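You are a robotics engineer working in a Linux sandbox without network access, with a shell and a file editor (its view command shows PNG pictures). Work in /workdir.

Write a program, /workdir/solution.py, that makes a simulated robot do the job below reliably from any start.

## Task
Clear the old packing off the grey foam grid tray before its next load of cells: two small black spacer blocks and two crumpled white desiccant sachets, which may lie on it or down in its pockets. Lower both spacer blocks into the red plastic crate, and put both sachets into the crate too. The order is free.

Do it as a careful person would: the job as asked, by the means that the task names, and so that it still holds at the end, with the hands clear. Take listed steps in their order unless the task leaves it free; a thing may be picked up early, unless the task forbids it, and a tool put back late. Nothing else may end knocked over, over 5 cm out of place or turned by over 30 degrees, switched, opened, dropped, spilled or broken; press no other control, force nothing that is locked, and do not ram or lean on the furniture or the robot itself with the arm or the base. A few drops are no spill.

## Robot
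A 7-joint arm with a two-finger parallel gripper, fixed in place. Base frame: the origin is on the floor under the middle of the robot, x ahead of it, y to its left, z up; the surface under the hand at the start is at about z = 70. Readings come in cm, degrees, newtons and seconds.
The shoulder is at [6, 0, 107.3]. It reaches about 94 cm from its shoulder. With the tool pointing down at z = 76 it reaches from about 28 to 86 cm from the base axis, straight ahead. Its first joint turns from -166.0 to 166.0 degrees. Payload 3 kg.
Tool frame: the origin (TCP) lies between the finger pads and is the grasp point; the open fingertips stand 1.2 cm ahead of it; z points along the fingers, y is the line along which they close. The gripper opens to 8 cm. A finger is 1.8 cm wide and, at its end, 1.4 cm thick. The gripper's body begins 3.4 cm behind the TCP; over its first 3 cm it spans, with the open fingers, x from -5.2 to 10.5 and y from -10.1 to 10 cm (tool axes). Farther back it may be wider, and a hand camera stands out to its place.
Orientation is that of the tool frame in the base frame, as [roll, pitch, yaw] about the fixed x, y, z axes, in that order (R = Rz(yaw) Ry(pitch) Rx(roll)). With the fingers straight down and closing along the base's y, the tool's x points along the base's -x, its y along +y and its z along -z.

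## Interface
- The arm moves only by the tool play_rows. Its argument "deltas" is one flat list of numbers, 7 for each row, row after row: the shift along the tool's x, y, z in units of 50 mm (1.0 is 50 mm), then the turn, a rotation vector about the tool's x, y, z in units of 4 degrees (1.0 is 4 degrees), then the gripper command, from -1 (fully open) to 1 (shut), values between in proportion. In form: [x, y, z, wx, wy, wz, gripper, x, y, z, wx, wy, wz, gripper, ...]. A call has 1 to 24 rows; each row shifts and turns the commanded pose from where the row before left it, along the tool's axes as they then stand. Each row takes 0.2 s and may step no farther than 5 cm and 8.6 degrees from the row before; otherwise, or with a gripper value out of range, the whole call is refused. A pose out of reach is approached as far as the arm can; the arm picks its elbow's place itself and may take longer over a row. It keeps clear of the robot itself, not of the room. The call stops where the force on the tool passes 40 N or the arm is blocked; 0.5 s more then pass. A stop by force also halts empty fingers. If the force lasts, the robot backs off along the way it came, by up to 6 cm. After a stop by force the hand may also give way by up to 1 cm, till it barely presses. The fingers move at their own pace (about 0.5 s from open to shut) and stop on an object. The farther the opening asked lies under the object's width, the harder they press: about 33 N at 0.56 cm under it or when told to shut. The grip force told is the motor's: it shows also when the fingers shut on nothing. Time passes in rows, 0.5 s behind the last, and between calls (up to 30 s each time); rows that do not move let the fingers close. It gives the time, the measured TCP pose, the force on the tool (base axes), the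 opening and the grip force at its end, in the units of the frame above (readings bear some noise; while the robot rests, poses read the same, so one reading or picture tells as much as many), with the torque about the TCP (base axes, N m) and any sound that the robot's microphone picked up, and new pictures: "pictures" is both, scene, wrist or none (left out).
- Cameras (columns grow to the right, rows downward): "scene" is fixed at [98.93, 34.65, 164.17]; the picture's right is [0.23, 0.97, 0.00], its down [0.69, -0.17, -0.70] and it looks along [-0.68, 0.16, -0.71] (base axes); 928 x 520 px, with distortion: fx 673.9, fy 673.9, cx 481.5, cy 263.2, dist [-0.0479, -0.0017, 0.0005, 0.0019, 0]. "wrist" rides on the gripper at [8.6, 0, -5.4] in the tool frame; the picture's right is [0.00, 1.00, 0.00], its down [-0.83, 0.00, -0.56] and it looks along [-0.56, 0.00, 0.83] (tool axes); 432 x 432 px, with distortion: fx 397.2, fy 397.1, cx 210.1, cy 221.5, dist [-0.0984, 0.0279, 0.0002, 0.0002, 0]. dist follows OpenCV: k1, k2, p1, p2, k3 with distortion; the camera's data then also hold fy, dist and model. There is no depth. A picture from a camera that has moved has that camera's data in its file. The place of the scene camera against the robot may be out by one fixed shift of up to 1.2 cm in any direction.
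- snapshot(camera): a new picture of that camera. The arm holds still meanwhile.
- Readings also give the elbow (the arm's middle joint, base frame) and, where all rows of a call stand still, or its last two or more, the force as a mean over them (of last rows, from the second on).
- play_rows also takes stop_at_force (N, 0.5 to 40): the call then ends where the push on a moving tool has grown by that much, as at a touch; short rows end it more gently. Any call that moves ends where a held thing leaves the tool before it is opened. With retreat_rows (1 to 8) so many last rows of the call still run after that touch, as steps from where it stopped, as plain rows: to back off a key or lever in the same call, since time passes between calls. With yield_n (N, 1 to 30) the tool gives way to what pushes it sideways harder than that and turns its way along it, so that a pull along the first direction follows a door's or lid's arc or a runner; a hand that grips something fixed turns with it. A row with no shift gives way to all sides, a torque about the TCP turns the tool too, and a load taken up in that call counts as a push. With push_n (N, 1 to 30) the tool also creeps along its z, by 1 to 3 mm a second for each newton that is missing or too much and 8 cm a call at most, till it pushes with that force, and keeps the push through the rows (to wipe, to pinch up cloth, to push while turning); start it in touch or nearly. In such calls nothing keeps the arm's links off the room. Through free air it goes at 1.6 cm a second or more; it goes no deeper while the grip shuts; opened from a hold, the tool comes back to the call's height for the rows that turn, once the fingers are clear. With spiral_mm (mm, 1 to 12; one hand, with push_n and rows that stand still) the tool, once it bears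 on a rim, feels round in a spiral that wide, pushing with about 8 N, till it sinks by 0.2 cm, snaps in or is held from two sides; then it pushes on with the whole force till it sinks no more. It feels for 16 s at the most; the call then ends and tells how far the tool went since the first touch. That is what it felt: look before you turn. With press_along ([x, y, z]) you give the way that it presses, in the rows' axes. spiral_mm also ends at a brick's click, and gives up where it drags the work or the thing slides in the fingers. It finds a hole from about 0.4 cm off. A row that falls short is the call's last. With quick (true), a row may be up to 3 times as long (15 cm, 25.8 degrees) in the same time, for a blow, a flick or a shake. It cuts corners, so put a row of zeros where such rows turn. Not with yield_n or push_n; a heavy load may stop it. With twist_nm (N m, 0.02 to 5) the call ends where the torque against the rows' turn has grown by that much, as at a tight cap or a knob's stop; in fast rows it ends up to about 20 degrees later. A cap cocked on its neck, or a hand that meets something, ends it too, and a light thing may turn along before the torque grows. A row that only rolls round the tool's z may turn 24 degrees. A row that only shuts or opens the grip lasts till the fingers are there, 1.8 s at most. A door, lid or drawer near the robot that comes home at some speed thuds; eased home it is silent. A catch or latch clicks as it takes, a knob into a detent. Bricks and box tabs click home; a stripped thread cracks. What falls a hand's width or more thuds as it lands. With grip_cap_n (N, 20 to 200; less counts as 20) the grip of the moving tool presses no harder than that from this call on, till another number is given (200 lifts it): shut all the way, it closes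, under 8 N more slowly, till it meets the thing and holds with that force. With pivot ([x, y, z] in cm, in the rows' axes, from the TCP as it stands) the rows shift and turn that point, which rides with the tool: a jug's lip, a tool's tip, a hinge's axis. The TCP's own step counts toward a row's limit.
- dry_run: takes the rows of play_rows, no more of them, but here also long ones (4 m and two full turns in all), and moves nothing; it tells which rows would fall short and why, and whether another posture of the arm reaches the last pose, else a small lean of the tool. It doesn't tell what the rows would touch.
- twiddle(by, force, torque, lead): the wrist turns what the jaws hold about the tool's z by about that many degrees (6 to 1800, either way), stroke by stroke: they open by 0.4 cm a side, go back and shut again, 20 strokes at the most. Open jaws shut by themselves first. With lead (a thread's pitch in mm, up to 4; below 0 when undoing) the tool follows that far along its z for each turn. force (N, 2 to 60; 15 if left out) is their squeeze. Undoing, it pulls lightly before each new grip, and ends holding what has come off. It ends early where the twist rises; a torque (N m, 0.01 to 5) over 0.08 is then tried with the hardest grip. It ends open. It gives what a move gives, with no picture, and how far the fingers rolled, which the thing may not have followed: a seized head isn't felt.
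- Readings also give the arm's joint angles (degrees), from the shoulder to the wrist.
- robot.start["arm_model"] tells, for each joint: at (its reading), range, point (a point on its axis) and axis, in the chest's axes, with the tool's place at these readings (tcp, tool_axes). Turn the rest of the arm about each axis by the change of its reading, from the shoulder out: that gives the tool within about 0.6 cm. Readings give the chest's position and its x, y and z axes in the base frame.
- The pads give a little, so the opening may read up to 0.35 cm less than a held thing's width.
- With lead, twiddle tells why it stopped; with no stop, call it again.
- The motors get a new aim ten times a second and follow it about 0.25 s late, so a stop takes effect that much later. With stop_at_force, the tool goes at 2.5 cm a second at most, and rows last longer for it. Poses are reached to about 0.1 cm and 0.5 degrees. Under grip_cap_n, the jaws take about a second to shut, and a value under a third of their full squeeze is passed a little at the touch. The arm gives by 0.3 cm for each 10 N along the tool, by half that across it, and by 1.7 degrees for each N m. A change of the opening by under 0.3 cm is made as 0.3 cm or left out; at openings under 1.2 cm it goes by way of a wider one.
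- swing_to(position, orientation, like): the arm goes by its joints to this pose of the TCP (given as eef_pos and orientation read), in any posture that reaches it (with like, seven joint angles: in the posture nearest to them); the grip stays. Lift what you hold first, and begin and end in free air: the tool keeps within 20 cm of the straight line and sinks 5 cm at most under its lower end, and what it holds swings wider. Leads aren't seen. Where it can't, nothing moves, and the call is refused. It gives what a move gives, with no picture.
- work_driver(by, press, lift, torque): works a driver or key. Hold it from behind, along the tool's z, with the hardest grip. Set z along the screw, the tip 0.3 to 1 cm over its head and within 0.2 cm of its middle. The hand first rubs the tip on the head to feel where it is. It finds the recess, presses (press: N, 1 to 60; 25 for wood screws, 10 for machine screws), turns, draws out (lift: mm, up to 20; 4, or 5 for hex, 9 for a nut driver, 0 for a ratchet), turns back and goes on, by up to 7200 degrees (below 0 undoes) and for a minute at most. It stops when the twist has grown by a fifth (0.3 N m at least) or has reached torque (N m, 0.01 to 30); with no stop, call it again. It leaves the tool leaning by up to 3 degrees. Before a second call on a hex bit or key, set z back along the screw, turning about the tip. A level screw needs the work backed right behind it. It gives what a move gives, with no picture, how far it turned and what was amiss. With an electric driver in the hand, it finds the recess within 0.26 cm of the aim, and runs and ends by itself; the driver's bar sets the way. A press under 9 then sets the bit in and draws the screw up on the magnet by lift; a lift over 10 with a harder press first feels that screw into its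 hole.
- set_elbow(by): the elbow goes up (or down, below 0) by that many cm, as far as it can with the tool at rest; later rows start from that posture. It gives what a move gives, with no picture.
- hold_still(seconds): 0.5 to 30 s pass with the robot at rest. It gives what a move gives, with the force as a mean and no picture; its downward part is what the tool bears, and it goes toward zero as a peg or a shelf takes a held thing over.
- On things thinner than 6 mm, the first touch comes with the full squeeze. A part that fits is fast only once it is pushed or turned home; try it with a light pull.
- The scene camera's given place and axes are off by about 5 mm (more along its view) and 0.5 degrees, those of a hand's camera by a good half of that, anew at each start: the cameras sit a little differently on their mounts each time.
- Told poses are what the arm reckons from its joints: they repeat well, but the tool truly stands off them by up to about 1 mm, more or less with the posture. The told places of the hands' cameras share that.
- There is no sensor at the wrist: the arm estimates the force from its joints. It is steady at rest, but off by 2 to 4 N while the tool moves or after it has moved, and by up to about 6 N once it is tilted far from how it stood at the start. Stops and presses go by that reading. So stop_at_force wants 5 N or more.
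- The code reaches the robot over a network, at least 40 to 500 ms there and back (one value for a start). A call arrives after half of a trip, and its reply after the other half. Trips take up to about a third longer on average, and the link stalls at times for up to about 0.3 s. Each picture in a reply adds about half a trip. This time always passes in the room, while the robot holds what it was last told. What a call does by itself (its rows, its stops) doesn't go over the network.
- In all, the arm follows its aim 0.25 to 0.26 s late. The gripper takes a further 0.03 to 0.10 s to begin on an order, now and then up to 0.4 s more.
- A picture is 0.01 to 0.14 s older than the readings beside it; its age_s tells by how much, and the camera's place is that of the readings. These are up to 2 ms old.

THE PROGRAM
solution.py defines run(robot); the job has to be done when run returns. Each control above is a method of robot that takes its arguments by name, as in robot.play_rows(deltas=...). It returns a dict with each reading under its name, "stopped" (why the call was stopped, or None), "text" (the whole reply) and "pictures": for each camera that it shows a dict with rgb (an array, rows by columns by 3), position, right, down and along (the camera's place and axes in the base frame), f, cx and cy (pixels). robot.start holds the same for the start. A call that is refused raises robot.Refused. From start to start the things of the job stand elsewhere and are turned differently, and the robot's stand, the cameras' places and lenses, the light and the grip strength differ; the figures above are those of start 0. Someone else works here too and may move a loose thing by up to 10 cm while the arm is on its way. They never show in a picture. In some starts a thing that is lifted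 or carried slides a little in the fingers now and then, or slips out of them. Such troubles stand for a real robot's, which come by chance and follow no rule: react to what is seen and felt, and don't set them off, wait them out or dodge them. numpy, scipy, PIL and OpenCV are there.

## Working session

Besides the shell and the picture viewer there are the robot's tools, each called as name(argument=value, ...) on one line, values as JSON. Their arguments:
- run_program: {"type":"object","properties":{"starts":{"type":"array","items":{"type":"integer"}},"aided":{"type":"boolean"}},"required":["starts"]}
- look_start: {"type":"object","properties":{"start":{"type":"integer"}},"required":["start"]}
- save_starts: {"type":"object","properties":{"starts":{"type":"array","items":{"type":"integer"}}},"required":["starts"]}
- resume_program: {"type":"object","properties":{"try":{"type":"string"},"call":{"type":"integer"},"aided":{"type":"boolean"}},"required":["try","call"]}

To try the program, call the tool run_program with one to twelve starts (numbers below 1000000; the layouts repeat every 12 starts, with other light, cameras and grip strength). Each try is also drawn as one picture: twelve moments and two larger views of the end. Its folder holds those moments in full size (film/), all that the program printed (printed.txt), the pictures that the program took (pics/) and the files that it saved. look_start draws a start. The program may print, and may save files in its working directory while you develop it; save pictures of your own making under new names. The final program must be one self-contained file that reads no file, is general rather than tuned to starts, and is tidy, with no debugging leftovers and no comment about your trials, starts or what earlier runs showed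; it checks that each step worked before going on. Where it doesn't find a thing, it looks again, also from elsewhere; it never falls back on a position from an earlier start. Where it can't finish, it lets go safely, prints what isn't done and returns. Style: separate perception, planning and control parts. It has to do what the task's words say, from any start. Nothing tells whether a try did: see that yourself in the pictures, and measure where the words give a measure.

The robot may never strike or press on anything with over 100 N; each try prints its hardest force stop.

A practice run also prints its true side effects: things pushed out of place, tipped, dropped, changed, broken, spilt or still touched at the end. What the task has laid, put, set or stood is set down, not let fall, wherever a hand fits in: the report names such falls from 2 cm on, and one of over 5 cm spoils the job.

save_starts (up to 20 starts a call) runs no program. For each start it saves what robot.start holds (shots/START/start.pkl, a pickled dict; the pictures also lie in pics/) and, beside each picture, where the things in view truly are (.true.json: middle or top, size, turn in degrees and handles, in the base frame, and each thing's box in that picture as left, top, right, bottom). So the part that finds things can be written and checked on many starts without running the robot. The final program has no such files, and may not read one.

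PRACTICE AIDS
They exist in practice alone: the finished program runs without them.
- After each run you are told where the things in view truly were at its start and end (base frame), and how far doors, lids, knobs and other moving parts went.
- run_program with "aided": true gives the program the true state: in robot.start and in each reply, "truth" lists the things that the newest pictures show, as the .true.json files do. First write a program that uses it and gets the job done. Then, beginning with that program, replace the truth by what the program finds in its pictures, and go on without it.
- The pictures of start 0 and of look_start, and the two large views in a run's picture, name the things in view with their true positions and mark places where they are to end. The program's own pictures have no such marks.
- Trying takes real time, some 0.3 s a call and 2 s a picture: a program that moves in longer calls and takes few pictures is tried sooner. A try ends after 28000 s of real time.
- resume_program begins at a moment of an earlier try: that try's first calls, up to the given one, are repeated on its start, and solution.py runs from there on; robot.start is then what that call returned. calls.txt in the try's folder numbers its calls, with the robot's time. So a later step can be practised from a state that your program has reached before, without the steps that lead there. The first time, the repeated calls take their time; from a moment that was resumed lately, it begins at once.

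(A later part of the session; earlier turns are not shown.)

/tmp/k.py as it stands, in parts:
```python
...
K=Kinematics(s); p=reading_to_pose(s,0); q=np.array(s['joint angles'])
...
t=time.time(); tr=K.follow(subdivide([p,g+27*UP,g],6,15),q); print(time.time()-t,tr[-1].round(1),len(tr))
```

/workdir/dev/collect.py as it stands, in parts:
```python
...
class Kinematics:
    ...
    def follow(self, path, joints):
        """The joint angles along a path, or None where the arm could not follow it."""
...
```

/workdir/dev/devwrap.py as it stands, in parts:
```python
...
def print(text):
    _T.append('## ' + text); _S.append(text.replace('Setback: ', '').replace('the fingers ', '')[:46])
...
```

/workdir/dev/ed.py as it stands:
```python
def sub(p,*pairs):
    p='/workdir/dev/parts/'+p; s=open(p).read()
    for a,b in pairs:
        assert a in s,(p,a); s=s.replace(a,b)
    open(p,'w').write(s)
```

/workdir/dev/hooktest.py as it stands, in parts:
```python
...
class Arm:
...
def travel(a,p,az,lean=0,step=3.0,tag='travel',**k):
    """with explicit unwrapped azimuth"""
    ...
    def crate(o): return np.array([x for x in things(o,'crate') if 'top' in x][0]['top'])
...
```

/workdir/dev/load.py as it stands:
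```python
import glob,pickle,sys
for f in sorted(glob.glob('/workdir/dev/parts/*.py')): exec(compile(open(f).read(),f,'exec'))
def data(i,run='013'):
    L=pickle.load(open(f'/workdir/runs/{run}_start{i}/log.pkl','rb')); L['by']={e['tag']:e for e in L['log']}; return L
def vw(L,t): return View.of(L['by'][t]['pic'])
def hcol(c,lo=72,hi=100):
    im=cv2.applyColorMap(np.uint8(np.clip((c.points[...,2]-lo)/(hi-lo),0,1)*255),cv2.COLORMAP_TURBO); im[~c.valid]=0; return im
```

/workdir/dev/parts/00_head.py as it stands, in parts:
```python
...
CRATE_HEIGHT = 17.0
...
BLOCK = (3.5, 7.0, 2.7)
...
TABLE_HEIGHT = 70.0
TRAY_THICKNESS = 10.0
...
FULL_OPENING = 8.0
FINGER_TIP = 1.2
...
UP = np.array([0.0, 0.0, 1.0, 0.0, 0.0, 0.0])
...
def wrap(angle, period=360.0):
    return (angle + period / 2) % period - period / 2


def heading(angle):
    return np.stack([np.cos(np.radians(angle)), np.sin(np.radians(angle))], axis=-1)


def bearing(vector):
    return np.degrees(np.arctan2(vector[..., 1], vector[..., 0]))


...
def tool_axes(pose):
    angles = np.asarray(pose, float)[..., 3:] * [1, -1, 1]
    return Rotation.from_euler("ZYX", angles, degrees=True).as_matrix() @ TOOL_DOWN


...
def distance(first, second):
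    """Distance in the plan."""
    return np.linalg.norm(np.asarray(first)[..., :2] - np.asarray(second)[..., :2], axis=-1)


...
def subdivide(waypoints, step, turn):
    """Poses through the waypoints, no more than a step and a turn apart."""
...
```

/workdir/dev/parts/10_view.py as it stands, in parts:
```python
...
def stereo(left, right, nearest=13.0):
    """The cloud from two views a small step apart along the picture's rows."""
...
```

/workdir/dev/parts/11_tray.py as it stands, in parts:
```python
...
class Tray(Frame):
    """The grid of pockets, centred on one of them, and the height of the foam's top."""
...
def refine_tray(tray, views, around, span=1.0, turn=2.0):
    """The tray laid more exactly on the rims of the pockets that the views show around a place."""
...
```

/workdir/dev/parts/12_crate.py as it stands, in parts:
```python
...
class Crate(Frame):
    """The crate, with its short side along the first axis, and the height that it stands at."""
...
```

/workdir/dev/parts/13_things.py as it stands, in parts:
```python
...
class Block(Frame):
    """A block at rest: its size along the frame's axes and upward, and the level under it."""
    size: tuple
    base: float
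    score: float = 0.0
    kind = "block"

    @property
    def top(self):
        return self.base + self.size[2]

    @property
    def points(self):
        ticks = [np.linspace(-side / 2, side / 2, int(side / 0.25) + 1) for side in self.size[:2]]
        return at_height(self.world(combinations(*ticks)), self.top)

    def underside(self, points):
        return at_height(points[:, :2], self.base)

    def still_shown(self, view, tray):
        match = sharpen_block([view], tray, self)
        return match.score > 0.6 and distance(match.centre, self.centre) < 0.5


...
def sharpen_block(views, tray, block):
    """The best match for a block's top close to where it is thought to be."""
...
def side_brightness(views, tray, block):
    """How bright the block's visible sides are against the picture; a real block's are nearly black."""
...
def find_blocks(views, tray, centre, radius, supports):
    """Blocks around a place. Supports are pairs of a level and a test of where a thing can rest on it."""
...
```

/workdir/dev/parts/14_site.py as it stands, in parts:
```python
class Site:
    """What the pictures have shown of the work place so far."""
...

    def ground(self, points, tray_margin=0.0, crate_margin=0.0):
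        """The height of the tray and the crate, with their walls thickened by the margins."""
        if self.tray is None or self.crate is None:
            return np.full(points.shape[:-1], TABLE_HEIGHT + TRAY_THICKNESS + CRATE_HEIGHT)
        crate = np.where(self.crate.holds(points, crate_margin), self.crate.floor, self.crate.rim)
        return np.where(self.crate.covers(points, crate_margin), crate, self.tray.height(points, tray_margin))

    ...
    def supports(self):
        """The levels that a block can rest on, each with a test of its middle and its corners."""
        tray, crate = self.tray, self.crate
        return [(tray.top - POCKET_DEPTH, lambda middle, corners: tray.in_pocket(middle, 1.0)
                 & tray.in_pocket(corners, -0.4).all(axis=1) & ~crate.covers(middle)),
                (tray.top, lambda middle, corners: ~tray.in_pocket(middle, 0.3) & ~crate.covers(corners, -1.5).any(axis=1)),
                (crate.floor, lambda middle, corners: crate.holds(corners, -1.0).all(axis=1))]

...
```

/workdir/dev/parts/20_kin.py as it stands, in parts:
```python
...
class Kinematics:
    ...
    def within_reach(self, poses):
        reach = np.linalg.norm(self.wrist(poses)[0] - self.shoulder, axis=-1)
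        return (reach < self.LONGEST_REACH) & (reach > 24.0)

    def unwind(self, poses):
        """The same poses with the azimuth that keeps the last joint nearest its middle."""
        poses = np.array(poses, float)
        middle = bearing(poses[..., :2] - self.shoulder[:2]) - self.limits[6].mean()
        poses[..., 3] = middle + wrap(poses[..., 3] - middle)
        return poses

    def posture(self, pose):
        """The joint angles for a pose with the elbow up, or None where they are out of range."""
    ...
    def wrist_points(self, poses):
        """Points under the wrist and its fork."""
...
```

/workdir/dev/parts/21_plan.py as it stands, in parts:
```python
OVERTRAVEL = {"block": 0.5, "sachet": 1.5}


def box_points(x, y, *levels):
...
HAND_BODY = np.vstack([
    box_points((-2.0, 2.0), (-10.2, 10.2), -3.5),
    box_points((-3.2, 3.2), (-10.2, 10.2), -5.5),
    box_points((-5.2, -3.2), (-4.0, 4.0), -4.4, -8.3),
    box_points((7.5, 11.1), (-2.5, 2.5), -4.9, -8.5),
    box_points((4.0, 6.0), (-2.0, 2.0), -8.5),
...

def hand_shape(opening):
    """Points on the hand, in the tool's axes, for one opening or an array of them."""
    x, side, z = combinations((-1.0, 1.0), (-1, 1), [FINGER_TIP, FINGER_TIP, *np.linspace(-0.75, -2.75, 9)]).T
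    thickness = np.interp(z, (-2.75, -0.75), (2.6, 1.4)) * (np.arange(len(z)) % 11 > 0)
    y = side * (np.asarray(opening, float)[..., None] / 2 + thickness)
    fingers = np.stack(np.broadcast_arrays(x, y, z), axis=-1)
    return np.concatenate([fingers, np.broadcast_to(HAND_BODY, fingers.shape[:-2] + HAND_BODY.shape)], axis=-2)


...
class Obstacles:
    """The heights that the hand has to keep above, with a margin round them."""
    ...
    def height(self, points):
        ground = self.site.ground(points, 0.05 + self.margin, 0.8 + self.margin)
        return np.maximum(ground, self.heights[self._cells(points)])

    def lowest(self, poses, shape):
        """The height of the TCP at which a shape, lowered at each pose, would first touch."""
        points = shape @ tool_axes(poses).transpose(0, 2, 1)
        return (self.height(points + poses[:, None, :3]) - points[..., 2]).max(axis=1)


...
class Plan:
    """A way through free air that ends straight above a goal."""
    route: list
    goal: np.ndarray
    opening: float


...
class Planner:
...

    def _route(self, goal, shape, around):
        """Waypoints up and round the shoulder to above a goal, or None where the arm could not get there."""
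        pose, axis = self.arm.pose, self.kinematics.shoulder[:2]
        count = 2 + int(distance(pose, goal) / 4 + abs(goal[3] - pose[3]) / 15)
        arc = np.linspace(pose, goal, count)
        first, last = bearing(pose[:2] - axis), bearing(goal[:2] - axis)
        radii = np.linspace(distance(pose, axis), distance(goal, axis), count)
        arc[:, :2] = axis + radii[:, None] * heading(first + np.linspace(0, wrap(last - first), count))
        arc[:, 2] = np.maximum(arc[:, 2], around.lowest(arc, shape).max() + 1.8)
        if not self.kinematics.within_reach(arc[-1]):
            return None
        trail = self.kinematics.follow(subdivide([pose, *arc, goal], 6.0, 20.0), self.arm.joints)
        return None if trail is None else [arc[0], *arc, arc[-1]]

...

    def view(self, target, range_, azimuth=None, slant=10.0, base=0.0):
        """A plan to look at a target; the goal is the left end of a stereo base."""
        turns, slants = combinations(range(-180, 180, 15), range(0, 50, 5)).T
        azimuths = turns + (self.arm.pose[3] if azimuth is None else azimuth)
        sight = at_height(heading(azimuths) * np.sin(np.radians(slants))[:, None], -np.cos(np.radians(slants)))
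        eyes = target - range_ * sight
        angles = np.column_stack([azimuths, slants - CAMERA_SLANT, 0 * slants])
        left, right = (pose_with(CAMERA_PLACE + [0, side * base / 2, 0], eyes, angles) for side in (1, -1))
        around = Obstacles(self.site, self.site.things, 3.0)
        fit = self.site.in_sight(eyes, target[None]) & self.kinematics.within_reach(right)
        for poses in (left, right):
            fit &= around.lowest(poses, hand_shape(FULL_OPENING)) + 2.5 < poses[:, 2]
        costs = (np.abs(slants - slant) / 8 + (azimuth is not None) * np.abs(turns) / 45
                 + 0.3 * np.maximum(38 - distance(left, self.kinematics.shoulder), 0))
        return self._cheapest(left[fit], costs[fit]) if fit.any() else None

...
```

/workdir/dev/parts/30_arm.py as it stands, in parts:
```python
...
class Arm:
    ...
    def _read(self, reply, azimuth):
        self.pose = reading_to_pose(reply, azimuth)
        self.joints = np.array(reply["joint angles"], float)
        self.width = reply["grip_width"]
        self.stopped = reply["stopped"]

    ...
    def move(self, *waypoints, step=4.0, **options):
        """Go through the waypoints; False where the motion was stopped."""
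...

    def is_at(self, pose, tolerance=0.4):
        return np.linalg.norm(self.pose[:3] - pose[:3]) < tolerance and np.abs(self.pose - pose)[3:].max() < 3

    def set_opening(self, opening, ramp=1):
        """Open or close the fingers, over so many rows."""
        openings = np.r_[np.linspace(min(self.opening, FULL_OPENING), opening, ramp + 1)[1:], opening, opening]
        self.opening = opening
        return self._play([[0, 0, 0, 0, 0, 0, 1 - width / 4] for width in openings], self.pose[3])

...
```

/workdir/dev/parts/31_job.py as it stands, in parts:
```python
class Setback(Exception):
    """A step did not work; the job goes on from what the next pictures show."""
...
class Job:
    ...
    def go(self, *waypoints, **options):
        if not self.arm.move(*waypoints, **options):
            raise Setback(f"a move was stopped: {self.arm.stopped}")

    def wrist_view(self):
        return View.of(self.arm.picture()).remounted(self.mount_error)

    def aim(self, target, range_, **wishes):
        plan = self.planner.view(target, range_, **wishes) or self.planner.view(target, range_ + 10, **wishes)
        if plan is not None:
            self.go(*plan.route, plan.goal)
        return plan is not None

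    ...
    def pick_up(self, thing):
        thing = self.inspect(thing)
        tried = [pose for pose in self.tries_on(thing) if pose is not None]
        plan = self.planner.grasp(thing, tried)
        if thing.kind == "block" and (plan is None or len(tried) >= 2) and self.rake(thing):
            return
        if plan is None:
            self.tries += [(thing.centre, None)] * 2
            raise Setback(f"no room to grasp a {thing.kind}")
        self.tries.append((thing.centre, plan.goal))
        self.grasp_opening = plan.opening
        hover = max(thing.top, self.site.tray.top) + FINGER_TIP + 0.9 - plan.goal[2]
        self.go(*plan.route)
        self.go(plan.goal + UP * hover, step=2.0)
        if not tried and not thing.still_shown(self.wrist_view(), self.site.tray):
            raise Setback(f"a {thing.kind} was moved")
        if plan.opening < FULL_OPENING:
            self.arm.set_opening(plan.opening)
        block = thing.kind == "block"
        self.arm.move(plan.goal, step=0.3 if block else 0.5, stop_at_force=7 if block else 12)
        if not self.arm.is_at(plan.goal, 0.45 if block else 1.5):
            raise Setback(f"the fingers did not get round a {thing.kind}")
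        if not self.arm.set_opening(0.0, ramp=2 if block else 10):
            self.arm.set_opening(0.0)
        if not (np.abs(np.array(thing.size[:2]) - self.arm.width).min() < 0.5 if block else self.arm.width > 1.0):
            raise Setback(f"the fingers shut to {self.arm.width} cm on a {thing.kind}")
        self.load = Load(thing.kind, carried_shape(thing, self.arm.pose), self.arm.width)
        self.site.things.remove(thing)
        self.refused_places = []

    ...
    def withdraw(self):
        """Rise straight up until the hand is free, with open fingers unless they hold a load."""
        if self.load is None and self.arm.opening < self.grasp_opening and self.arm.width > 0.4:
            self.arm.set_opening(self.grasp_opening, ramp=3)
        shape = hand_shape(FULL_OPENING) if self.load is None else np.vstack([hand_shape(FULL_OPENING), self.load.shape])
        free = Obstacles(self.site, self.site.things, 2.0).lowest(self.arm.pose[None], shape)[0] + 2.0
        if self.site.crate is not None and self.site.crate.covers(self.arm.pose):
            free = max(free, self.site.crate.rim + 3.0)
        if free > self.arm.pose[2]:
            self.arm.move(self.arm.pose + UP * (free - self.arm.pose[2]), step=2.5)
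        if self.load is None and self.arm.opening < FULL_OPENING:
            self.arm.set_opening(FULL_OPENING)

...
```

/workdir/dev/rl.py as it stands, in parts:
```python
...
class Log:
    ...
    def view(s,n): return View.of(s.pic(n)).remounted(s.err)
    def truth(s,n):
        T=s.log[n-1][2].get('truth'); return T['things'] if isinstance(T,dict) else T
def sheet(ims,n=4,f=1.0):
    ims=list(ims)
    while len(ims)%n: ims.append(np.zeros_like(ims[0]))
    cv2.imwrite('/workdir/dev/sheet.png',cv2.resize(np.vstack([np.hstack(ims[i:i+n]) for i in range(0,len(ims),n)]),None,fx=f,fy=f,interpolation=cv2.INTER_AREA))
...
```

```bash
cd /workdir; for r in 003_start0 003_start1 003_start11; do echo == $r; grep -n -B2 "left the tool" runs/$r/printed.txt | cut -c1-190; done; for r in 015_start0 015_start1 015_start11 015_start2 015_start6 015_start7 014_start9 014_start4; do echo $r $(grep -c '^> set_down' runs/$r/trace.txt) $(grep -c 'left the tool' runs/$r/trace.txt) $(grep -c 'was moved$' runs/$r/trace.txt); done; grep -v 'take_in' runs/015_start7/trace.txt | sed -n '/^   72 /,$p' | grep -v '^   \|search\|still' | cut -c1-120 | head -30
```

```text
== 003_start0
12-grip 1 t 11.7 [48.52, 31.19, 76.88] 6.96 33.0 [0.2, 0.1, -0.4] None
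13-{'name': 'spacer block', 'centre': [48.5, 31.2, 75.7], 'size': [3.5, 7.0, 2.7], 'yaw': 45.0, 'tilt': 0, 'foot_top_z': [74.4, 77.1]}
14:lift t 13.4 go [48.5 31.2 84.9] err [ 0.02 -0.02 -0.04] 0.1 F [0.3, -0.9, -2.4] w 0.49 0.2 q [34.7, 18.1, 1.5, 132.2, -1.0, 29.6, -8.1] stopped in row 5: the held thing left the tool; the
--
25-chest position: [0.0, -0.0, 107.31]
26-chest axes: [[1.0, 0.0, -0.0001], [0.0, 1.0, 0.0], [0.0001, 0.0, 1.0]]
27:stopped in row 5: the held thing left the tool; the commanded pose is now the measured one
== 003_start1
47-{'name': 'spacer block', 'centre': [26.8, 33.8, 75.8], 'size': [3.5, 7.0, 2.7], 'yaw': 45.0, 'tilt': 0, 'foot_top_z': [74.4, 77.1]}
48-lift t 45.7 go [26.8 33.8 84.9] err [0.06 0.02 0.01] 0.1 F [-0.5, 0.2, -1.0] w 6.95 32.8 q [53.7, 2.3, 4.5, 156.8, -1.3, 20.9, 14.2] None
49:lift t 47.9 go [ 26.8  33.8 102. ] err [-0.02  0.    0.02] 0.14 F [0.2, 1.2, 0.7] w 1.94 0.1 q [53.4, -22.8, 5.1, 150.4, 2.3, 52.3, 11.6] stopped in row 6: the held thing left the tool; t
--
61-chest axes: [[1.0, 0.0, -0.0002], [0.0, 1.0, -0.0001], [0.0002, 0.0001, 1.0]]
62-heard: thud
63:stopped in row 6: the held thing left the tool; the commanded pose is now the measured one
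== 003_start11
12-grip 1 t 13.9 [40.62, -31.68, 76.89] 6.97 34.1 [2.7, -0.7, -0.5] None
13-{'name': 'spacer block', 'centre': [40.6, -31.7, 75.7], 'size': [3.5, 7.0, 2.7], 'yaw': 0.0, 'tilt': 0, 'foot_top_z': [74.4, 77.1]}
14:lift t 15.8 go [ 40.6 -31.7  84.9] err [-0.04  0.02 -1.04] 0.22 F [1.7, -0.3, -1.0] w 0.0 26.5 q [-30.6, 12.9, -11.0, 143.6, 5.9, 23.7, -46.7] stopped in row 5: the held thing left the to
--
25-chest position: [-0.01, -0.02, 107.29]
26-chest axes: [[1.0, 0.0, 0.0], [0.0, 1.0, 0.0], [0.0, 0.0, 1.0]]
27:stopped in row 5: the held thing left the tool; the commanded pose is now the measured one
--
48-travel t 45.6 go [ 64.2   5.9 102. ] err [ 0.    0.01 -0.01] 0.36 F [-0.2, -1.7, -1.0] w 6.95 33.5 q [-0.6, 9.1, 6.6, 114.9, -1.1, 55.8, -173.5] None
49-{'name': 'spacer block', 'centre': [64.3, 5.9, 100.2], 'size': [3.5, 7.0, 2.7], 'yaw': -180.0, 'tilt': 1, 'foot_top_z': [98.8, 101.6]} [{'name': 'reject crate', 'top': [70.7, 0.0, 81.3], 
50:lower t 47.8 go [64.2  5.9 86.8] err [-0.01  0.04  6.01] 0.22 F [4.4, -0.1, -0.9] w 0.0 26.4 q [-0.6, 16.7, 6.6, 119.1, -2.5, 44.3, -172.4] stopped in row 5: the held thing left the tool;
015_start0 4 1 2
015_start1 5 0 0
015_start11 4 0 0
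015_start2 2 2 0
015_start6 1 0 0
015_start7 7 2 0
014_start9 4 0 0
014_start4 4 0 0
> arrived_in_crate(block,[55.5 58. ])
< arrived_in_crate = True 
> pick_up(Sachet([22.7 48.6],121,top 86.4))
< grasp = Plan([ 22.4  48.9  83.2 129.2   0.    0. ],8.0,z 101.4) 
< print_match = 0.68 
> set_down()
< set_down = Plan([ 65.7  48.9  88.4 224.9   0.    0. ],8.0,z 105.9) 
> crate_has_moved()
< crate_has_moved = False 
> arrived_in_crate(sachet,[65.7 48.9])
< arrived_in_crate = True 
> pick_up(Sachet([51.1 19.6],-147,top 85.3))
< grasp = Plan([ 50.7  20.6  82.2 132.2   0.    0. ],8.0,z 100.5) 
< print_match = 0.87 
> set_down()
< set_down = Plan([ 62.5  60.2  86.6 224.9 -12.    0. ],8.0,z 104.0) 
> crate_has_moved()
< crate_has_moved = False 
> arrived_in_crate(sachet,[62.5 60.2])
< arrived_in_crate = True 
> pick_up(Block([66.8 14.2],45,(3.5, 7.0, 2.7),74.4,0.65))
< grasp = Plan([  66.    13.4   76.8 -135.7    0.     0. ],8.0,z 92.2) 
> rake(Block([66.9 14.2],44,(3.5, 7.0, 2.7),74.4,0.79))
< rake = [None,None] 
< rake = False 
> set_down()
< set_down = None 
> put_back()
! set_down: no place in the crate can be reached with a block
> pick_up(Block([67.  14.3],44,(3.5, 7.0, 2.7),74.4,0.68))
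```

```bash
cd /workdir; grep -v '^> search\|still_shown\|^< search' runs/015_start0/trace.txt | sed -n '/< rake = \[Plan/,/< grasp/p' | sed -E 's/\(3.5, 7.0, 2.7\),//g; s/take_in = None//' | cut -c1-130 | head -32; cat dev/t10.py
```

```text
< rake = [Plan([ 44.3  36.3  78.6 136.5 -18.    0. ],0.0,z 92.3),[ 2.1 -2.   0.   0.   0.   0. ]] 
   112 t231.9 n6  [44.3, 36.34, 83.48] [137. -18.] w7.97 F[1.1, -1.5, -1.7] 
   113 t233.5 n3  [44.31, 36.32, 83.49] [137. -18.] w0.0 F[0.9, -1.5, -1.6] 
   114 t234.3 n1  [44.41, 36.31, 82.53] [137. -17.] w0.0 F[-0.1, -0.3, -0.1] 
   115 t236.8 n9 {'stop_at_force': 7} [44.34, 36.39, 79.21] [136. -18.] w0.0 F[0.3, 0.3, -0.1] 
   116 t240.3 n19 {'stop_at_force': 5} [44.39, 36.33, 78.44] [136. -18.] w0.0 F[0.7, -0.3, 0.0] stopped in row 14: the force on th
   117 t241.9 n5  [44.38, 36.35, 78.36] [137. -18.] w0.0 F[-0.2, -0.9, 6.3] 
   118 t242.9 n2  [46.45, 34.45, 78.38] [137. -18.] w0.0 F[0.4, 2.6, 5.0] 
   119 t244.2 n3  [46.47, 34.31, 83.4] [136. -18.] w0.0 F[-1.1, 0.5, -0.1] 
   120 t246.0 n3  [46.47, 34.33, 83.4] [136. -18.] w8.0 F[-1.3, 0.6, 0.0] 
< rake = True 
> pick_up(Block([46.7 33.8],43,74.4,0.70))
   121 t248.1 n7  [48.39, 35.11, 92.32] [137. -19.] w8.0 F[2.0, 0.3, -0.9] 
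   123 t249.2 n2  [45.64, 32.09, 92.4] [137. -19.] w8.0 F[-0.1, 1.7, -2.7] 
<  [Block([47.5 65.5],46,81.3,0.67),Sachet([43.8 74.3],50,top 89.1),Sachet([55.1 72.8],49,top 90.8)] clutter 10
! pick_up: a block is not where it was seen
   125 t253.9 n10  [51.12, 33.05, 113.06] [136. -25.] w8.0 F[1.5, 2.2, -1.9] 
   127 t255.1 n2  [47.21, 28.96, 112.99] [136. -25.] w8.0 F[-0.3, 0.6, -0.8] 
<  [Block([48.9 31.7],44,74.4,0.64),Sachet([58.7 21.1],-135,top 81.3),Block([47.5 65.5],46,81.3,0.67),Sachet([43.8 74.3],50,top 89
> pick_up(Sachet([58.7 21.1],-135,top 81.3))
   129 t261.1 n12  [59.31, 23.26, 96.54] [135. -25.] w8.0 F[-0.3, 0.1, -1.6] 
   131 t262.3 n2  [56.41, 20.33, 96.52] [136. -24.] w8.0 F[1.2, 1.2, -0.7] 
<  [Block([52.5 26.6],134,74.4,0.61),Block([48.9 31.7],44,74.4,0.64),Block([47.5 65.5],46,81.3,0.67),Sachet([43.8 74.3],50,top 89.
! pick_up: a sachet is not where it was seen
> pick_up(Block([52.5 26.6],134,74.4,0.61))
   133 t268.9 n22  [51.33, 28.36, 92.41] [-135.  -19.] w8.0 F[1.4, -1.7, -1.1] 
   135 t270.0 n2  [54.24, 25.43, 92.4] [-135.  -19.] w8.0 F[0.2, -0.2, -0.9] 
<  [Block([48.7 31.9],44,74.4,0.79),Block([47.5 65.5],46,81.3,0.67),Sachet([43.8 74.3],50,top 89.1),Sachet([55.1 72.8],49,top 90.8
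< grasp = Plan([48.7 31.9 76.8 43.8  0.   0. ],8.0,z 92.4) 
exec(open('/workdir/dev/load.py').read())
import json,time,types
np.set_printoptions(precision=1,suppress=True,linewidth=200)
for i in range(12):
    st=pickle.load(open(f'shots/{i}/start.pkl','rb')); T=json.load(open(f'shots/{i}/pics/000_scene.true.json'))['things']
    B=[t for t in T if 'block' in t['name']]; S=[t for t in T if 'sachet' in t['name']]; C=[t for t in T if 'top' in t][0]
    yaw=B[0]['yaw']; v=heading(yaw+90); B.sort(key=lambda t:t['centre'][:2]@v); S.sort(key=lambda t:t['centre'][:2]@v)
    site=Site(); site.tray=Tray(np.array(B[0]['centre'][:2]),yaw,80.1); site.crate=Crate(np.array(C['top'][:2]),yaw,80.1)
    def sach(c,yaw,top):
        g=combinations(np.arange(-5.5,5.6,.2),np.arange(-3.7,3.8,.2)); g=g[np.abs(g[:,0])/5.7+np.abs(g[:,1])/5.5<1.02]
        return Sachet(np.array(c),yaw,at_height(Frame(np.array(c),yaw).world(g),top-1.4*np.abs(g[:,1])),None,80.1)
    site.things=[Block(np.array(t['centre'][:2]),yaw,BLOCK,74.4) for t in B]+[sach(t['centre'][:2],yaw+90,t['foot_top_z'][1]-.5) for t in S]
    K=Kinematics(st); arm=types.SimpleNamespace(pose=reading_to_pose(st,0),joints=np.array(st['joint angles'])); P=Planner(site,K,arm)
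    def goto(p):
        tr=K.follow(subdivide([arm.pose,*p.route,p.goal],6,20),arm.joints); arm.pose,arm.joints=p.goal.copy(),tr[-1]
    out=[]; tm=0
    for th in list(site.things):
        p=P.view(at_height(th.centre,th.top-2),26,azimuth=yaw,slant=12,base=4); goto(p)
        t0=time.time(); g=P.grasp(th,[]); tm=max(tm,time.time()-t0); goto(g); site.things.remove(th); sh=carried_shape(th,g.goal)
        t0=time.time(); d=P.set_down(th.kind,sh,[]); tm=max(tm,time.time()-t0)
        if d is None: out.append('NONE'); continue
        goto(d); turn=d.goal[3]-g.goal[3]
        out.append(f"{th.kind[0]} z{g.goal[2]:.1f} az{wrap(g.goal[3]-yaw):.0f}>{site.crate.local(d.goal)}z{d.goal[2]:.1f} t{turn:.0f} l{d.goal[4]:.0f}|")
        site.things.append(replace(th,centre=d.goal[:2],yaw=th.yaw+turn,base=81.3) if th.kind=='block' else sach(d.goal[:2],th.yaw+turn,th.top+3.4))
        arm.pose[2]=101
        p=P.view(at_height(site.crate.centre,81.3),40,slant=5,base=5.5); goto(p)
    print(i,' '.join(out),round(tm,1))
```

```bash
cd /workdir; cat > dev/t13.py <<'E'
exec(open('/workdir/dev/rl.py').read())
L=Log('015_start0'); ims=[]
for n in (122,126,130):
    a,b=L.view(n),L.view(n+2); c=stereo(a,b)
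    ims+= [a.rgb[...,::-1],b.rgb[...,::-1],hcol(c,72,90)]
    print(n,c.valid.mean(),[ (t['centre'],t['yaw']) for t in L.truth(n) if 'block' in t['name']], np.percentile(c.points[c.valid][:,2],[10,30,50,70,90]))
sheet(ims,3,0.8)
E
python dev/t13.py
```

```text
122 0.5588991769547325 [([47.1, 65.5, 82.6], 45.0), ([48.7, 31.9, 75.7], 44.0)] [74.2 76.4 79.9 80.  80.1]
126 0.46799447016460904 [([47.1, 65.5, 82.6], 45.0), ([48.7, 31.9, 75.7], 44.0)] [73.6 75.1 79.6 79.9 80.1]
130 0.24380036865569274 [([47.1, 65.5, 82.6], 45.0), ([48.7, 31.9, 75.7], 44.0)] [73.8 77.5 80.  80.1 80.2]
```

View /workdir/dev/sheet.png

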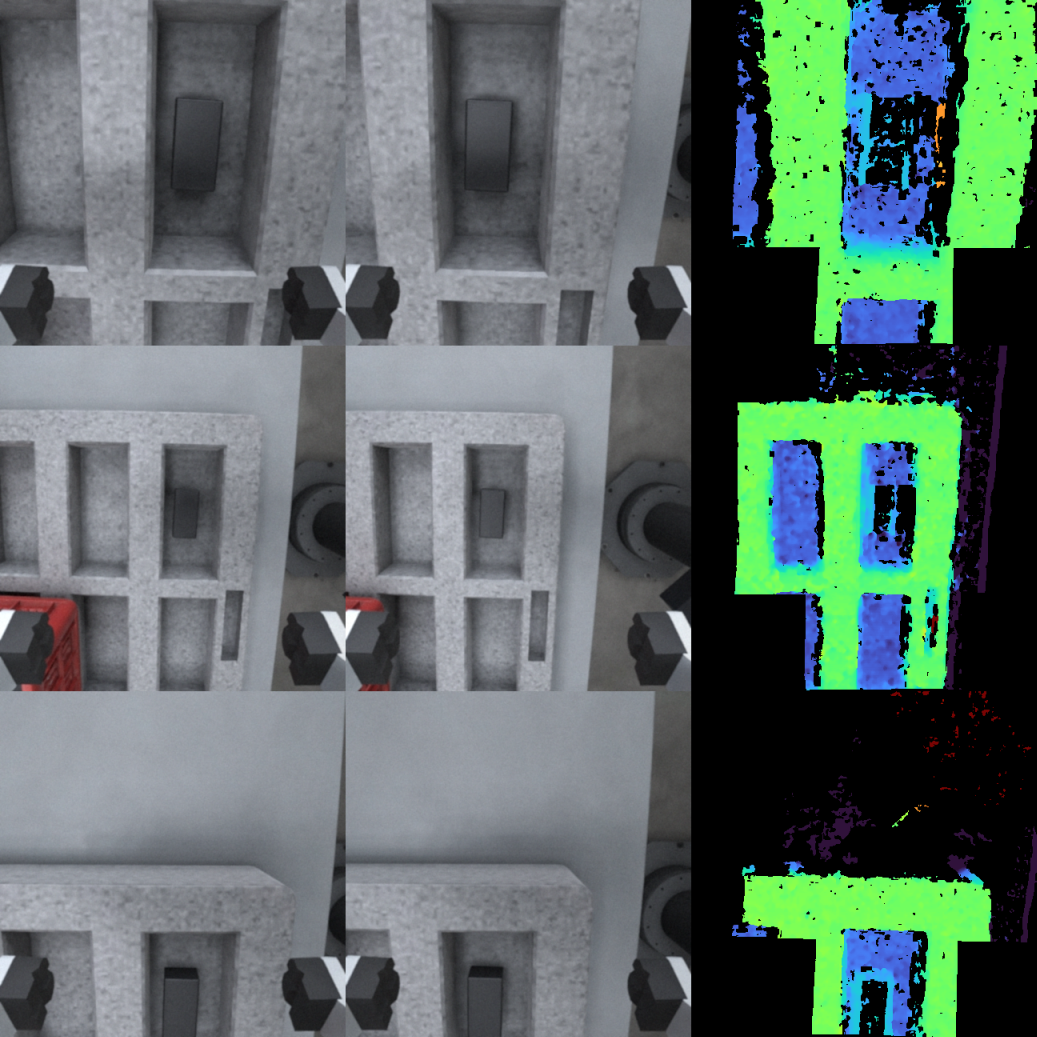

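```bash
cd /workdir; cat > dev/t13.py <<'E'
exec(open('/workdir/dev/rl.py').read())
np.set_printoptions(precision=2)
L=Log('015_start0')
site=Site(); site.tray=Tray(np.array([48.5,31.2]),45,L.top); site.crate=Crate(np.array([47.1,75.2]),45,L.top)
for n in (122,126,130,134):
    V=[L.view(n),L.view(n+2)]
    t=refine_tray(site.tray,V,np.array([46.7,33.8])); print(n,t)
    b=sharpen_block(V,t,Block(np.array([48.7,31.9]),44,BLOCK,74.4)); print(b,side_brightness(V,t,b))
    print(find_blocks(V,t,np.array([46.7,33.8]),11,site.supports()))
E
python dev/t13.py
```

```text
122 Tray(centre=array([48.66, 31.03]), yaw=np.float64(45.162685707469926), top=80.14)
Block(centre=array([48.91, 31.97]), yaw=np.float64(44.0), size=(3.5, 7.0, 2.7), base=74.4, score=0.5724462270736694) 0.4
[Block(centre=array([52.94, 26.04]), yaw=np.float64(135.75), size=(2.7, 7.0, 3.5), base=74.44, score=0.5124898910522461)]
126 Tray(centre=array([48.69, 31.1 ]), yaw=np.float64(45.10906560274097), top=80.14)
Block(centre=array([48.88, 31.71]), yaw=np.float64(44.0), size=(3.5, 7.0, 2.7), base=74.4, score=0.6588839292526245) 0.4
[Block(centre=array([48.89, 31.69]), yaw=np.float64(43.75), size=(3.5, 7.0, 2.7), base=74.44, score=0.6336047410964966)]
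130 Tray(centre=array([48.49, 31.12]), yaw=np.float64(44.997558647105635), top=80.14)
Block(centre=array([48.94, 31.8 ]), yaw=np.float64(43.25), size=(3.5, 7.0, 2.7), base=74.4, score=0.7024680376052856) 0.16167402
[Block(centre=array([48.95, 31.78]), yaw=np.float64(43.5), size=(3.5, 7.0, 2.7), base=74.44, score=0.7025721073150635), Block(centre=array([52.87, 26.05]), yaw=np.float64(134.25), size=(2.7, 7.0, 3.5), base=74.44, score=0.5978488683700561)]
134 Tray(centre=array([48.47, 31.16]), yaw=np.float64(44.57710036929362), top=80.14)
Block(centre=array([48.76, 31.9 ]), yaw=np.float64(44.0), size=(3.5, 7.0, 2.7), base=74.4, score=0.7973215579986572) 0.28950688
[Block(centre=array([48.77, 31.88]), yaw=np.float64(44.25), size=(3.5, 7.0, 2.7), base=74.44, score=0.7940548658370972)]
```

```bash
cd /workdir; cat dev/parts/00_head.py dev/parts/20_kin.py dev/parts/30_arm.py > solution.py
cat >> solution.py <<'E'
def run(robot):
    np.set_printoptions(precision=2,suppress=True,linewidth=200)
    out=[]
    for k in range(14):
        o=robot.play_rows(deltas=[0,0,-0.3,0,0,0,1],pictures='wrist')
        T=o['truth']; T=T['things'] if isinstance(T,dict) else T
        b=min([t for t in T if 'block' in t['name']],key=lambda t:distance(t['centre'],o['eef_pos']))
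        print(o['t'],o['eef_pos'][2],o['grip_width'],o['gripper_force'],np.array(b['centre'])-o['eef_pos'],b['tilt'],(o['stopped'] or '')[:50])
        if o['grip_width']<3: break
E
python -m py_compile solution.py
```

```text
(no output)
```

resume_program(try="015_start7", call=33, aided=true)

```text
start 7: the program ran to its end; ended at 76 s after 3 calls; force stops 0; side effects: none; picture: runs/017_start7/film.png
truly, at the start (base frame, cm): spacer block middle [36.7, 43.7, 75.7], turned 45.0 degrees; reject crate top [65.1, 58.0, 81.3], turned 135.0 degrees; spacer block middle [66.2, 14.3, 75.7], turned 45.0 degrees; desiccant sachet middle [50.3, 20.9, 82.2], turned 45.0 degrees; desiccant sachet middle [22.0, 48.9, 82.9], turned 45.0 degrees
truly, at the end (base frame, cm): spacer block middle [36.7, 43.7, 75.7], turned 45.0 degrees; reject crate top [65.1, 58.0, 81.3], turned 135.0 degrees; spacer block middle [66.3, 14.1, 75.7], turned 45.0 degrees; desiccant sachet middle [50.3, 20.9, 82.2], turned 45.0 degrees; desiccant sachet middle [22.0, 48.9, 82.9], turned 45.0 degrees; reject crate middle [65.1, 58.0, 88.6], turned 135.0 degrees
73.9 78.31 7.03 0.6 [-0.01  0.02 -2.61] 0 
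74.8 79.86 5.99 0.0 [-0.01 -0.01 -4.16] 0 
75.4 79.93 0.0 22.4 [-0.02 -0.01 -4.23] 0 stopped in row 1: the held thing left the tool; th
```

```bash
cd /workdir; printf 'def run(robot):\n    robot.hold_still(seconds=1)\n' > solution.py
```

```text
(no output)
```

resume_program(try="015_start0", call=41, aided=true)

```text
start 0: the program ran to its end; ended at 83 s after 1 calls; force stops 0; side effects: none; picture: runs/018_start0/film.png
truly, at the start (base frame, cm): spacer block middle [19.0, 60.7, 75.7], turned 45.0 degrees; reject crate top [47.4, 75.0, 81.3], turned 135.0 degrees; spacer block middle [48.5, 31.2, 75.7], turned 45.0 degrees; desiccant sachet middle [32.7, 37.9, 82.2], turned 45.0 degrees; desiccant sachet middle [4.3, 65.9, 82.9], turned 45.0 degrees
truly, at the end (base frame, cm): spacer block middle [47.2, 65.4, 82.6], turned 45.0 degrees; reject crate top [47.4, 75.0, 81.3], turned 135.0 degrees; spacer block middle [48.5, 31.2, 75.7], turned 45.0 degrees; desiccant sachet middle [32.7, 37.9, 82.2], turned 45.0 degrees; desiccant sachet middle [4.3, 65.9, 82.9], turned 45.0 degrees; reject crate middle [47.4, 75.0, 88.6], turned 135.0 degrees; foam grid tray middle [49.9, 91.6, 75.0], turned 45.0 degrees
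```

resume_program(try="015_start2", call=36, aided=true)

```text
start 2: the program ran to its end; ended at 81 s after 1 calls; force stops 0; side effects: spacer was dropped, not set down; spacer block was let fall 12 cm into its place; picture: runs/019_start2/film.png
truly, at the start (base frame, cm): spacer block middle [27.3, 45.4, 75.7], turned 45.0 degrees; reject crate top [55.6, 59.6, 81.3], turned 135.0 degrees; spacer block middle [56.7, 15.9, 75.7], turned 45.0 degrees; desiccant sachet middle [40.9, 22.5, 82.2], turned 45.0 degrees; desiccant sachet middle [12.6, 50.5, 82.9], turned 45.0 degrees
truly, at the end (base frame, cm): spacer block middle [26.9, 46.6, 75.7], turned 52.0 degrees; reject crate top [55.6, 59.6, 81.3], turned 135.0 degrees; spacer block middle [56.7, 15.9, 75.7], turned 45.0 degrees; desiccant sachet middle [40.9, 22.5, 82.2], turned 45.0 degrees; desiccant sachet middle [12.6, 50.5, 82.9], turned 45.0 degrees; reject crate middle [55.6, 59.6, 88.6], turned 135.0 degrees; battery cell middle [-2.2, 74.9, 84.7], turned 45.0 degrees
```

```bash
cd /workdir; cat dev/parts/00_head.py dev/parts/20_kin.py dev/parts/30_arm.py > solution.py
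cat >> solution.py <<'E'
def run(robot):
    np.set_printoptions(precision=2,suppress=True,linewidth=200)
    out=[]
    for k in range(18):
        o=robot.play_rows(deltas=[0,0,-0.3,0,0,0,1],pictures='wrist')
        T=o['truth']; T=T['things'] if isinstance(T,dict) else T
        b=min([t for t in T if 'block' in t['name']],key=lambda t:distance(t['centre'],o['eef_pos']))
        print(o['t'],o['eef_pos'][2],o['grip_width'],o['gripper_force'],np.array(b['centre'])-o['eef_pos'],b['tilt'],(o['stopped'] or '')[:50])
        if o['grip_width']<3: break
E
python -m py_compile solution.py
```

```text
(no output)
```

resume_program(try="015_start2", call=33, aided=true)

```text
start 2: the program ran to its end; ended at 82 s after 9 calls; force stops 0; side effects: spacer was dropped, not set down; spacer block was let fall 11 cm into its place; picture: runs/020_start2/film.png
truly, at the start (base frame, cm): spacer block middle [27.3, 45.4, 75.7], turned 45.0 degrees; reject crate top [55.6, 59.6, 81.3], turned 135.0 degrees; spacer block middle [56.7, 15.9, 75.7], turned 45.0 degrees; desiccant sachet middle [40.9, 22.5, 82.2], turned 45.0 degrees; desiccant sachet middle [12.6, 50.5, 82.9], turned 45.0 degrees
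truly, at the end (base frame, cm): spacer block middle [26.9, 45.6, 75.7], turned 46.0 degrees; reject crate top [55.6, 59.6, 81.3], turned 135.0 degrees; spacer block middle [56.7, 15.9, 75.7], turned 45.0 degrees; desiccant sachet middle [40.9, 22.5, 82.2], turned 45.0 degrees; desiccant sachet middle [12.6, 50.5, 82.9], turned 45.0 degrees; reject crate middle [55.6, 59.6, 88.6], turned 135.0 degrees; battery cell middle [-2.2, 74.9, 84.7], turned 45.0 degrees
74.6 78.32 6.95 41.1 [ 0.15 -0.01 -1.12] 0 
75.5 79.79 6.95 40.6 [ 0.08  0.02 -1.09] 0 
76.5 81.29 6.95 41.1 [ 0.1  -0.01 -1.09] 0 
77.4 82.86 6.95 41.1 [ 0.1   0.01 -1.16] 0 
78.4 84.33 6.95 41.1 [ 0.08  0.02 -1.13] 0 
79.3 85.84 6.95 41.0 [ 0.1   0.05 -1.14] 0 
80.3 87.38 6.95 40.8 [ 0.1  -0.03 -1.18] 0 
81.2 88.87 6.02 0.0 [ -0.13   0.3  -12.87] 1 
81.9 89.02 0.0 30.7 [ -0.17   0.31 -13.32] 0 stopped in row 1: the held thing left the tool; th
```

```bash
cd /workdir; python - <<'E'
exec(open('dev/ed.py').read())
s=open('dev/parts/21_plan.py').read()
a=s.index('    def _route('); b=s.index('    def view(')
s=s[:a]+'''    def _route(self, goal, load, around):
        """Waypoints up and round the shoulder to above a goal; an empty hand goes high enough to swing."""
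        pose, axis = self.arm.pose, self.kinematics.shoulder[:2]
        count = 2 + int(distance(pose, goal) / 4 + abs(goal[3] - pose[3]) / 15)
        arc = np.linspace(pose, goal, count)
        first, last = bearing(pose[:2] - axis), bearing(goal[:2] - axis)
        radii = np.linspace(distance(pose, axis), distance(goal, axis), count)
        arc[:, :2] = axis + radii[:, None] * heading(first + np.linspace(0, wrap(last - first), count))
        level = around.lowest(arc, hand_shape(FULL_OPENING, load)).max() + 1.8
        if load is None:
            level = max(level, self.site.highest + FINGER_TIP + 1.0) + SWING_SAG
        arc[:, 2] = np.maximum(arc[:, 2], level)
        return [arc[0], *arc, arc[-1]]

    def _cheapest(self, poses, costs, openings=FULL_OPENING, load=None, deeper=0.0):
        """The plan for the cheapest of the poses that the arm can get to, or None."""
        poses = self.kinematics.unwind(poses)
        costs = costs + np.abs(poses[:, 3] - self.arm.pose[3]) / 180
        openings = np.broadcast_to(openings, len(poses))
        wrists = self.kinematics.wrist_points(poses - UP * deeper)
        fit = np.all(wrists[..., 2] > Obstacles(self.site, self.site.things).height(wrists) + 0.3, axis=1)
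        fit &= self.kinematics.within_reach(poses)
        order, around = np.argsort(costs), Obstacles(self.site, self.site.things, 2.0)
        for k in order[fit[order]][:400]:
            route = self._route(poses[k], load, around)
            if self.kinematics.within_reach(route[-1]):
                above, below = (self.kinematics.posture(pose) for pose in (route[-1], poses[k]))
                if above is not None and below is not None and np.abs(above - below).max() < 60:
                    return Plan(route, above, poses[k], float(openings[k]))
        return None

'''+s[b:]
open('dev/parts/21_plan.py','w').write(s)
sub('21_plan.py',
('OVERTRAVEL = {"block": 0.5, "sachet": 1.5}\n','OVERTRAVEL = {"block": 0.5, "sachet": 1.5}\nSWING_SAG = 5.0\n'),
('''def hand_shape(opening):
    """Points on the hand, in the tool's axes, for one opening or an array of them."""''','''def hand_shape(opening, load=None):
    """Points on the hand and its load, in the tool's axes, for one opening or an array of them."""'''),
('''    return np.concatenate([fingers, np.broadcast_to(HAND_BODY, fingers.shape[:-2] + HAND_BODY.shape)], axis=-2)''',
'''    body = HAND_BODY if load is None else np.vstack([HAND_BODY, load])
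    return np.concatenate([fingers, np.broadcast_to(body, fingers.shape[:-2] + body.shape)], axis=-2)'''),
('''    """A way through free air that ends straight above a goal."""
    route: list
''','''    """A way through free air that ends straight above a goal, and the joint angles at its end."""
    route: list
    posture: np.ndarray
'''))
sub('14_site.py',
('''    def ground(self, points''','''    @property
    def highest(self):
        """The height of the crate's rim, which stands above everything else."""
        return TABLE_HEIGHT + TRAY_THICKNESS + CRATE_HEIGHT if self.crate is None else self.crate.rim

    def ground(self, points'''),
("np.full(points.shape[:-1], TABLE_HEIGHT + TRAY_THICKNESS + CRATE_HEIGHT)","np.full(points.shape[:-1], self.highest)"))
sub('30_arm.py',
('''    def is_at(''','''    def travel(self, route, posture):
        """Go to a route's end by the joints, which puts the elbow up again, or else along the route."""
        if not self.move(route[0]):
            return False
        goal = route[-1]
        orientation = Rotation.from_matrix(tool_axes(goal)).as_euler("xyz", degrees=True)
        try:
            reply = self.robot.swing_to(position=goal[:3].tolist(), orientation=orientation.tolist(), like=posture.tolist())
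        except self.robot.Refused:
            return self.move(*route)
        self._read(reply, goal[3])
        return not self.stopped

    def is_at('''),
('''        self.joints = np.array(reply["joint angles"], float)\n''',''))
sub('31_job.py',
('''    def wrist_view(self):''','''    def go_above(self, plan):
        if not self.arm.travel(plan.route, plan.posture):
            raise Setback(f"a move was stopped: {self.arm.stopped}")

    def wrist_view(self):'''),
('''            self.go(*plan.route, plan.goal)
''','''            self.go_above(plan)
            if not self.arm.is_at(plan.goal):
                self.go(plan.goal)
'''),
('''        self.go(*plan.route)
        self.go(plan.goal + UP * hover''','''        self.go_above(plan)
        self.go(plan.goal + UP * hover'''),
('''        self.go(*plan.route)
        self.arm.set_opening(0.0)''','''        self.go_above(plan)
        self.arm.set_opening(0.0)'''),
('''        shape = hand_shape(FULL_OPENING) if self.load is None else np.vstack([hand_shape(FULL_OPENING), self.load.shape])
''','''        shape = hand_shape(FULL_OPENING, self.load and self.load.shape)
'''))
s=open('dev/t10.py').read()
s=s.replace("tr=K.follow(subdivide([arm.pose,*p.route,p.goal],6,20),arm.joints); arm.pose,arm.joints=p.goal.copy(),tr[-1]","arm.pose=p.goal.copy()")
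open('dev/t10.py','w').write(s)
E
time python dev/t10.py
```

```text
0 b z76.8 az0>[-6.8 -6.8]z83.6 t180 l0| b z76.8 az-180>[-5.6  4.6]z84.0 t0 l-9| s z81.9 az-90>[-6.  -1.1]z87.5 t270 l-6| s z83.3 az90>[ 1.8 -4.6]z89.7 t90 l-24| 0.7
1 b z76.8 az0>[ 6.8 -6.8]z83.6 t0 l0| b z76.8 az-180>[-6.8  6.8]z83.6 t0 l0| s z81.9 az-90>[ -1.8 -11.6]z85.3 t-0 l0| s z83.3 az90>[ 1.8 11.8]z86.7 t0 l0| 0.6
2 b z76.8 az0>[ -1.8 -11.8]z83.6 t-90 l0| b z76.8 az-180>[-6.8  6.8]z83.6 t-0 l0| s z81.9 az-90>[-1.8 -2.8]z85.3 t0 l0| s z83.3 az90>[-0.9  9.7]z87.3 t0 l6| 0.5
3 b z76.8 az0>[-6.8 -6.8]z83.6 t180 l0| b z76.8 az-180>[-6.8  6.8]z83.6 t-0 l0| s z81.9 az-90>[-6.5 -0. ]z86.6 t270 l0| s z83.3 az90>[ 2.2 -6.8]z88.0 t-90 l18| 0.5
4 b z76.8 az0>[ -1.8 -11.8]z83.6 t-90 l0| b z76.8 az-180>[-6.8  6.8]z83.6 t0 l0| s z81.9 az-90>[-1.8 -2.8]z85.3 t-0 l0| s z83.3 az90>[2.2 6.9]z87.5 t90 l-12| 0.5
5 b z76.8 az0>[ 6.8 -6.8]z83.6 t0 l0| b z76.8 az-180>[-6.8  6.8]z83.6 t0 l0| s z81.9 az-90>[ -1.9 -11.5]z85.1 t0 l0| s z83.3 az90>[ 1.9 11.5]z86.7 t0 l0| 0.6
6 b z76.8 az0>[6.8 6.8]z83.6 t-0 l0| b z76.8 az-180>[-6.8 -6.8]z83.6 t-0 l0| s z81.9 az-90>[  1.8 -10.8]z86.1 t0 l0| s z83.3 az90>[-1.8 11.8]z86.7 t0 l0| 0.5
7 b z76.8 az0>[-6.8 -6.8]z83.6 t180 l0| b z76.8 az-180>[-6.8  6.8]z83.6 t-0 l0| s z81.9 az-90>[-6.6 -0. ]z86.3 t270 l0| s z83.3 az90>[ 1.5 -4.6]z87.9 t90 l-18| 0.5
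8 b z76.8 az0>[6.8 6.8]z83.6 t-0 l0| b z76.8 az-180>[-6.8 -6.8]z83.6 t0 l0| s z81.9 az-90>[  1.8 -11.5]z85.3 t0 l0| s z83.3 az90>[-1.8 11.8]z86.5 t0 l0| 0.5
9 b z76.8 az0>[-6.8 -6.8]z83.6 t180 l0| b z76.8 az-180>[-6.8  4.6]z83.6 t0 l0| s z81.9 az-90>[-6.5 -1.1]z87.2 t270 l0| s z83.3 az90>[ 1.1 -6.9]z88.1 t-90 l18| 0.5
10 b z76.8 az0>[ -1.8 -11.8]z83.6 t-90 l0| b z76.8 az-180>[-6.8  6.8]z83.6 t-0 l0| s z81.9 az-90>[5.6 6.8]z85.3 t90 l0| s z83.3 az90>[-6.7 -3.4]z86.5 t90 l0| 0.6
11 b z76.8 az0>[6.8 6.9]z83.6 t0 l0| b z76.8 az-180>[-6.8 -6.9]z83.6 t-0 l0| s z81.9 az-90>[  1.8 -10.7]z86.3 t-0 l0| s z83.3 az90>[-1.8 11.5]z86.5 t0 l0| 0.6
real	0m36.711s
user	0m33.861s
sys	0m1.986s
```

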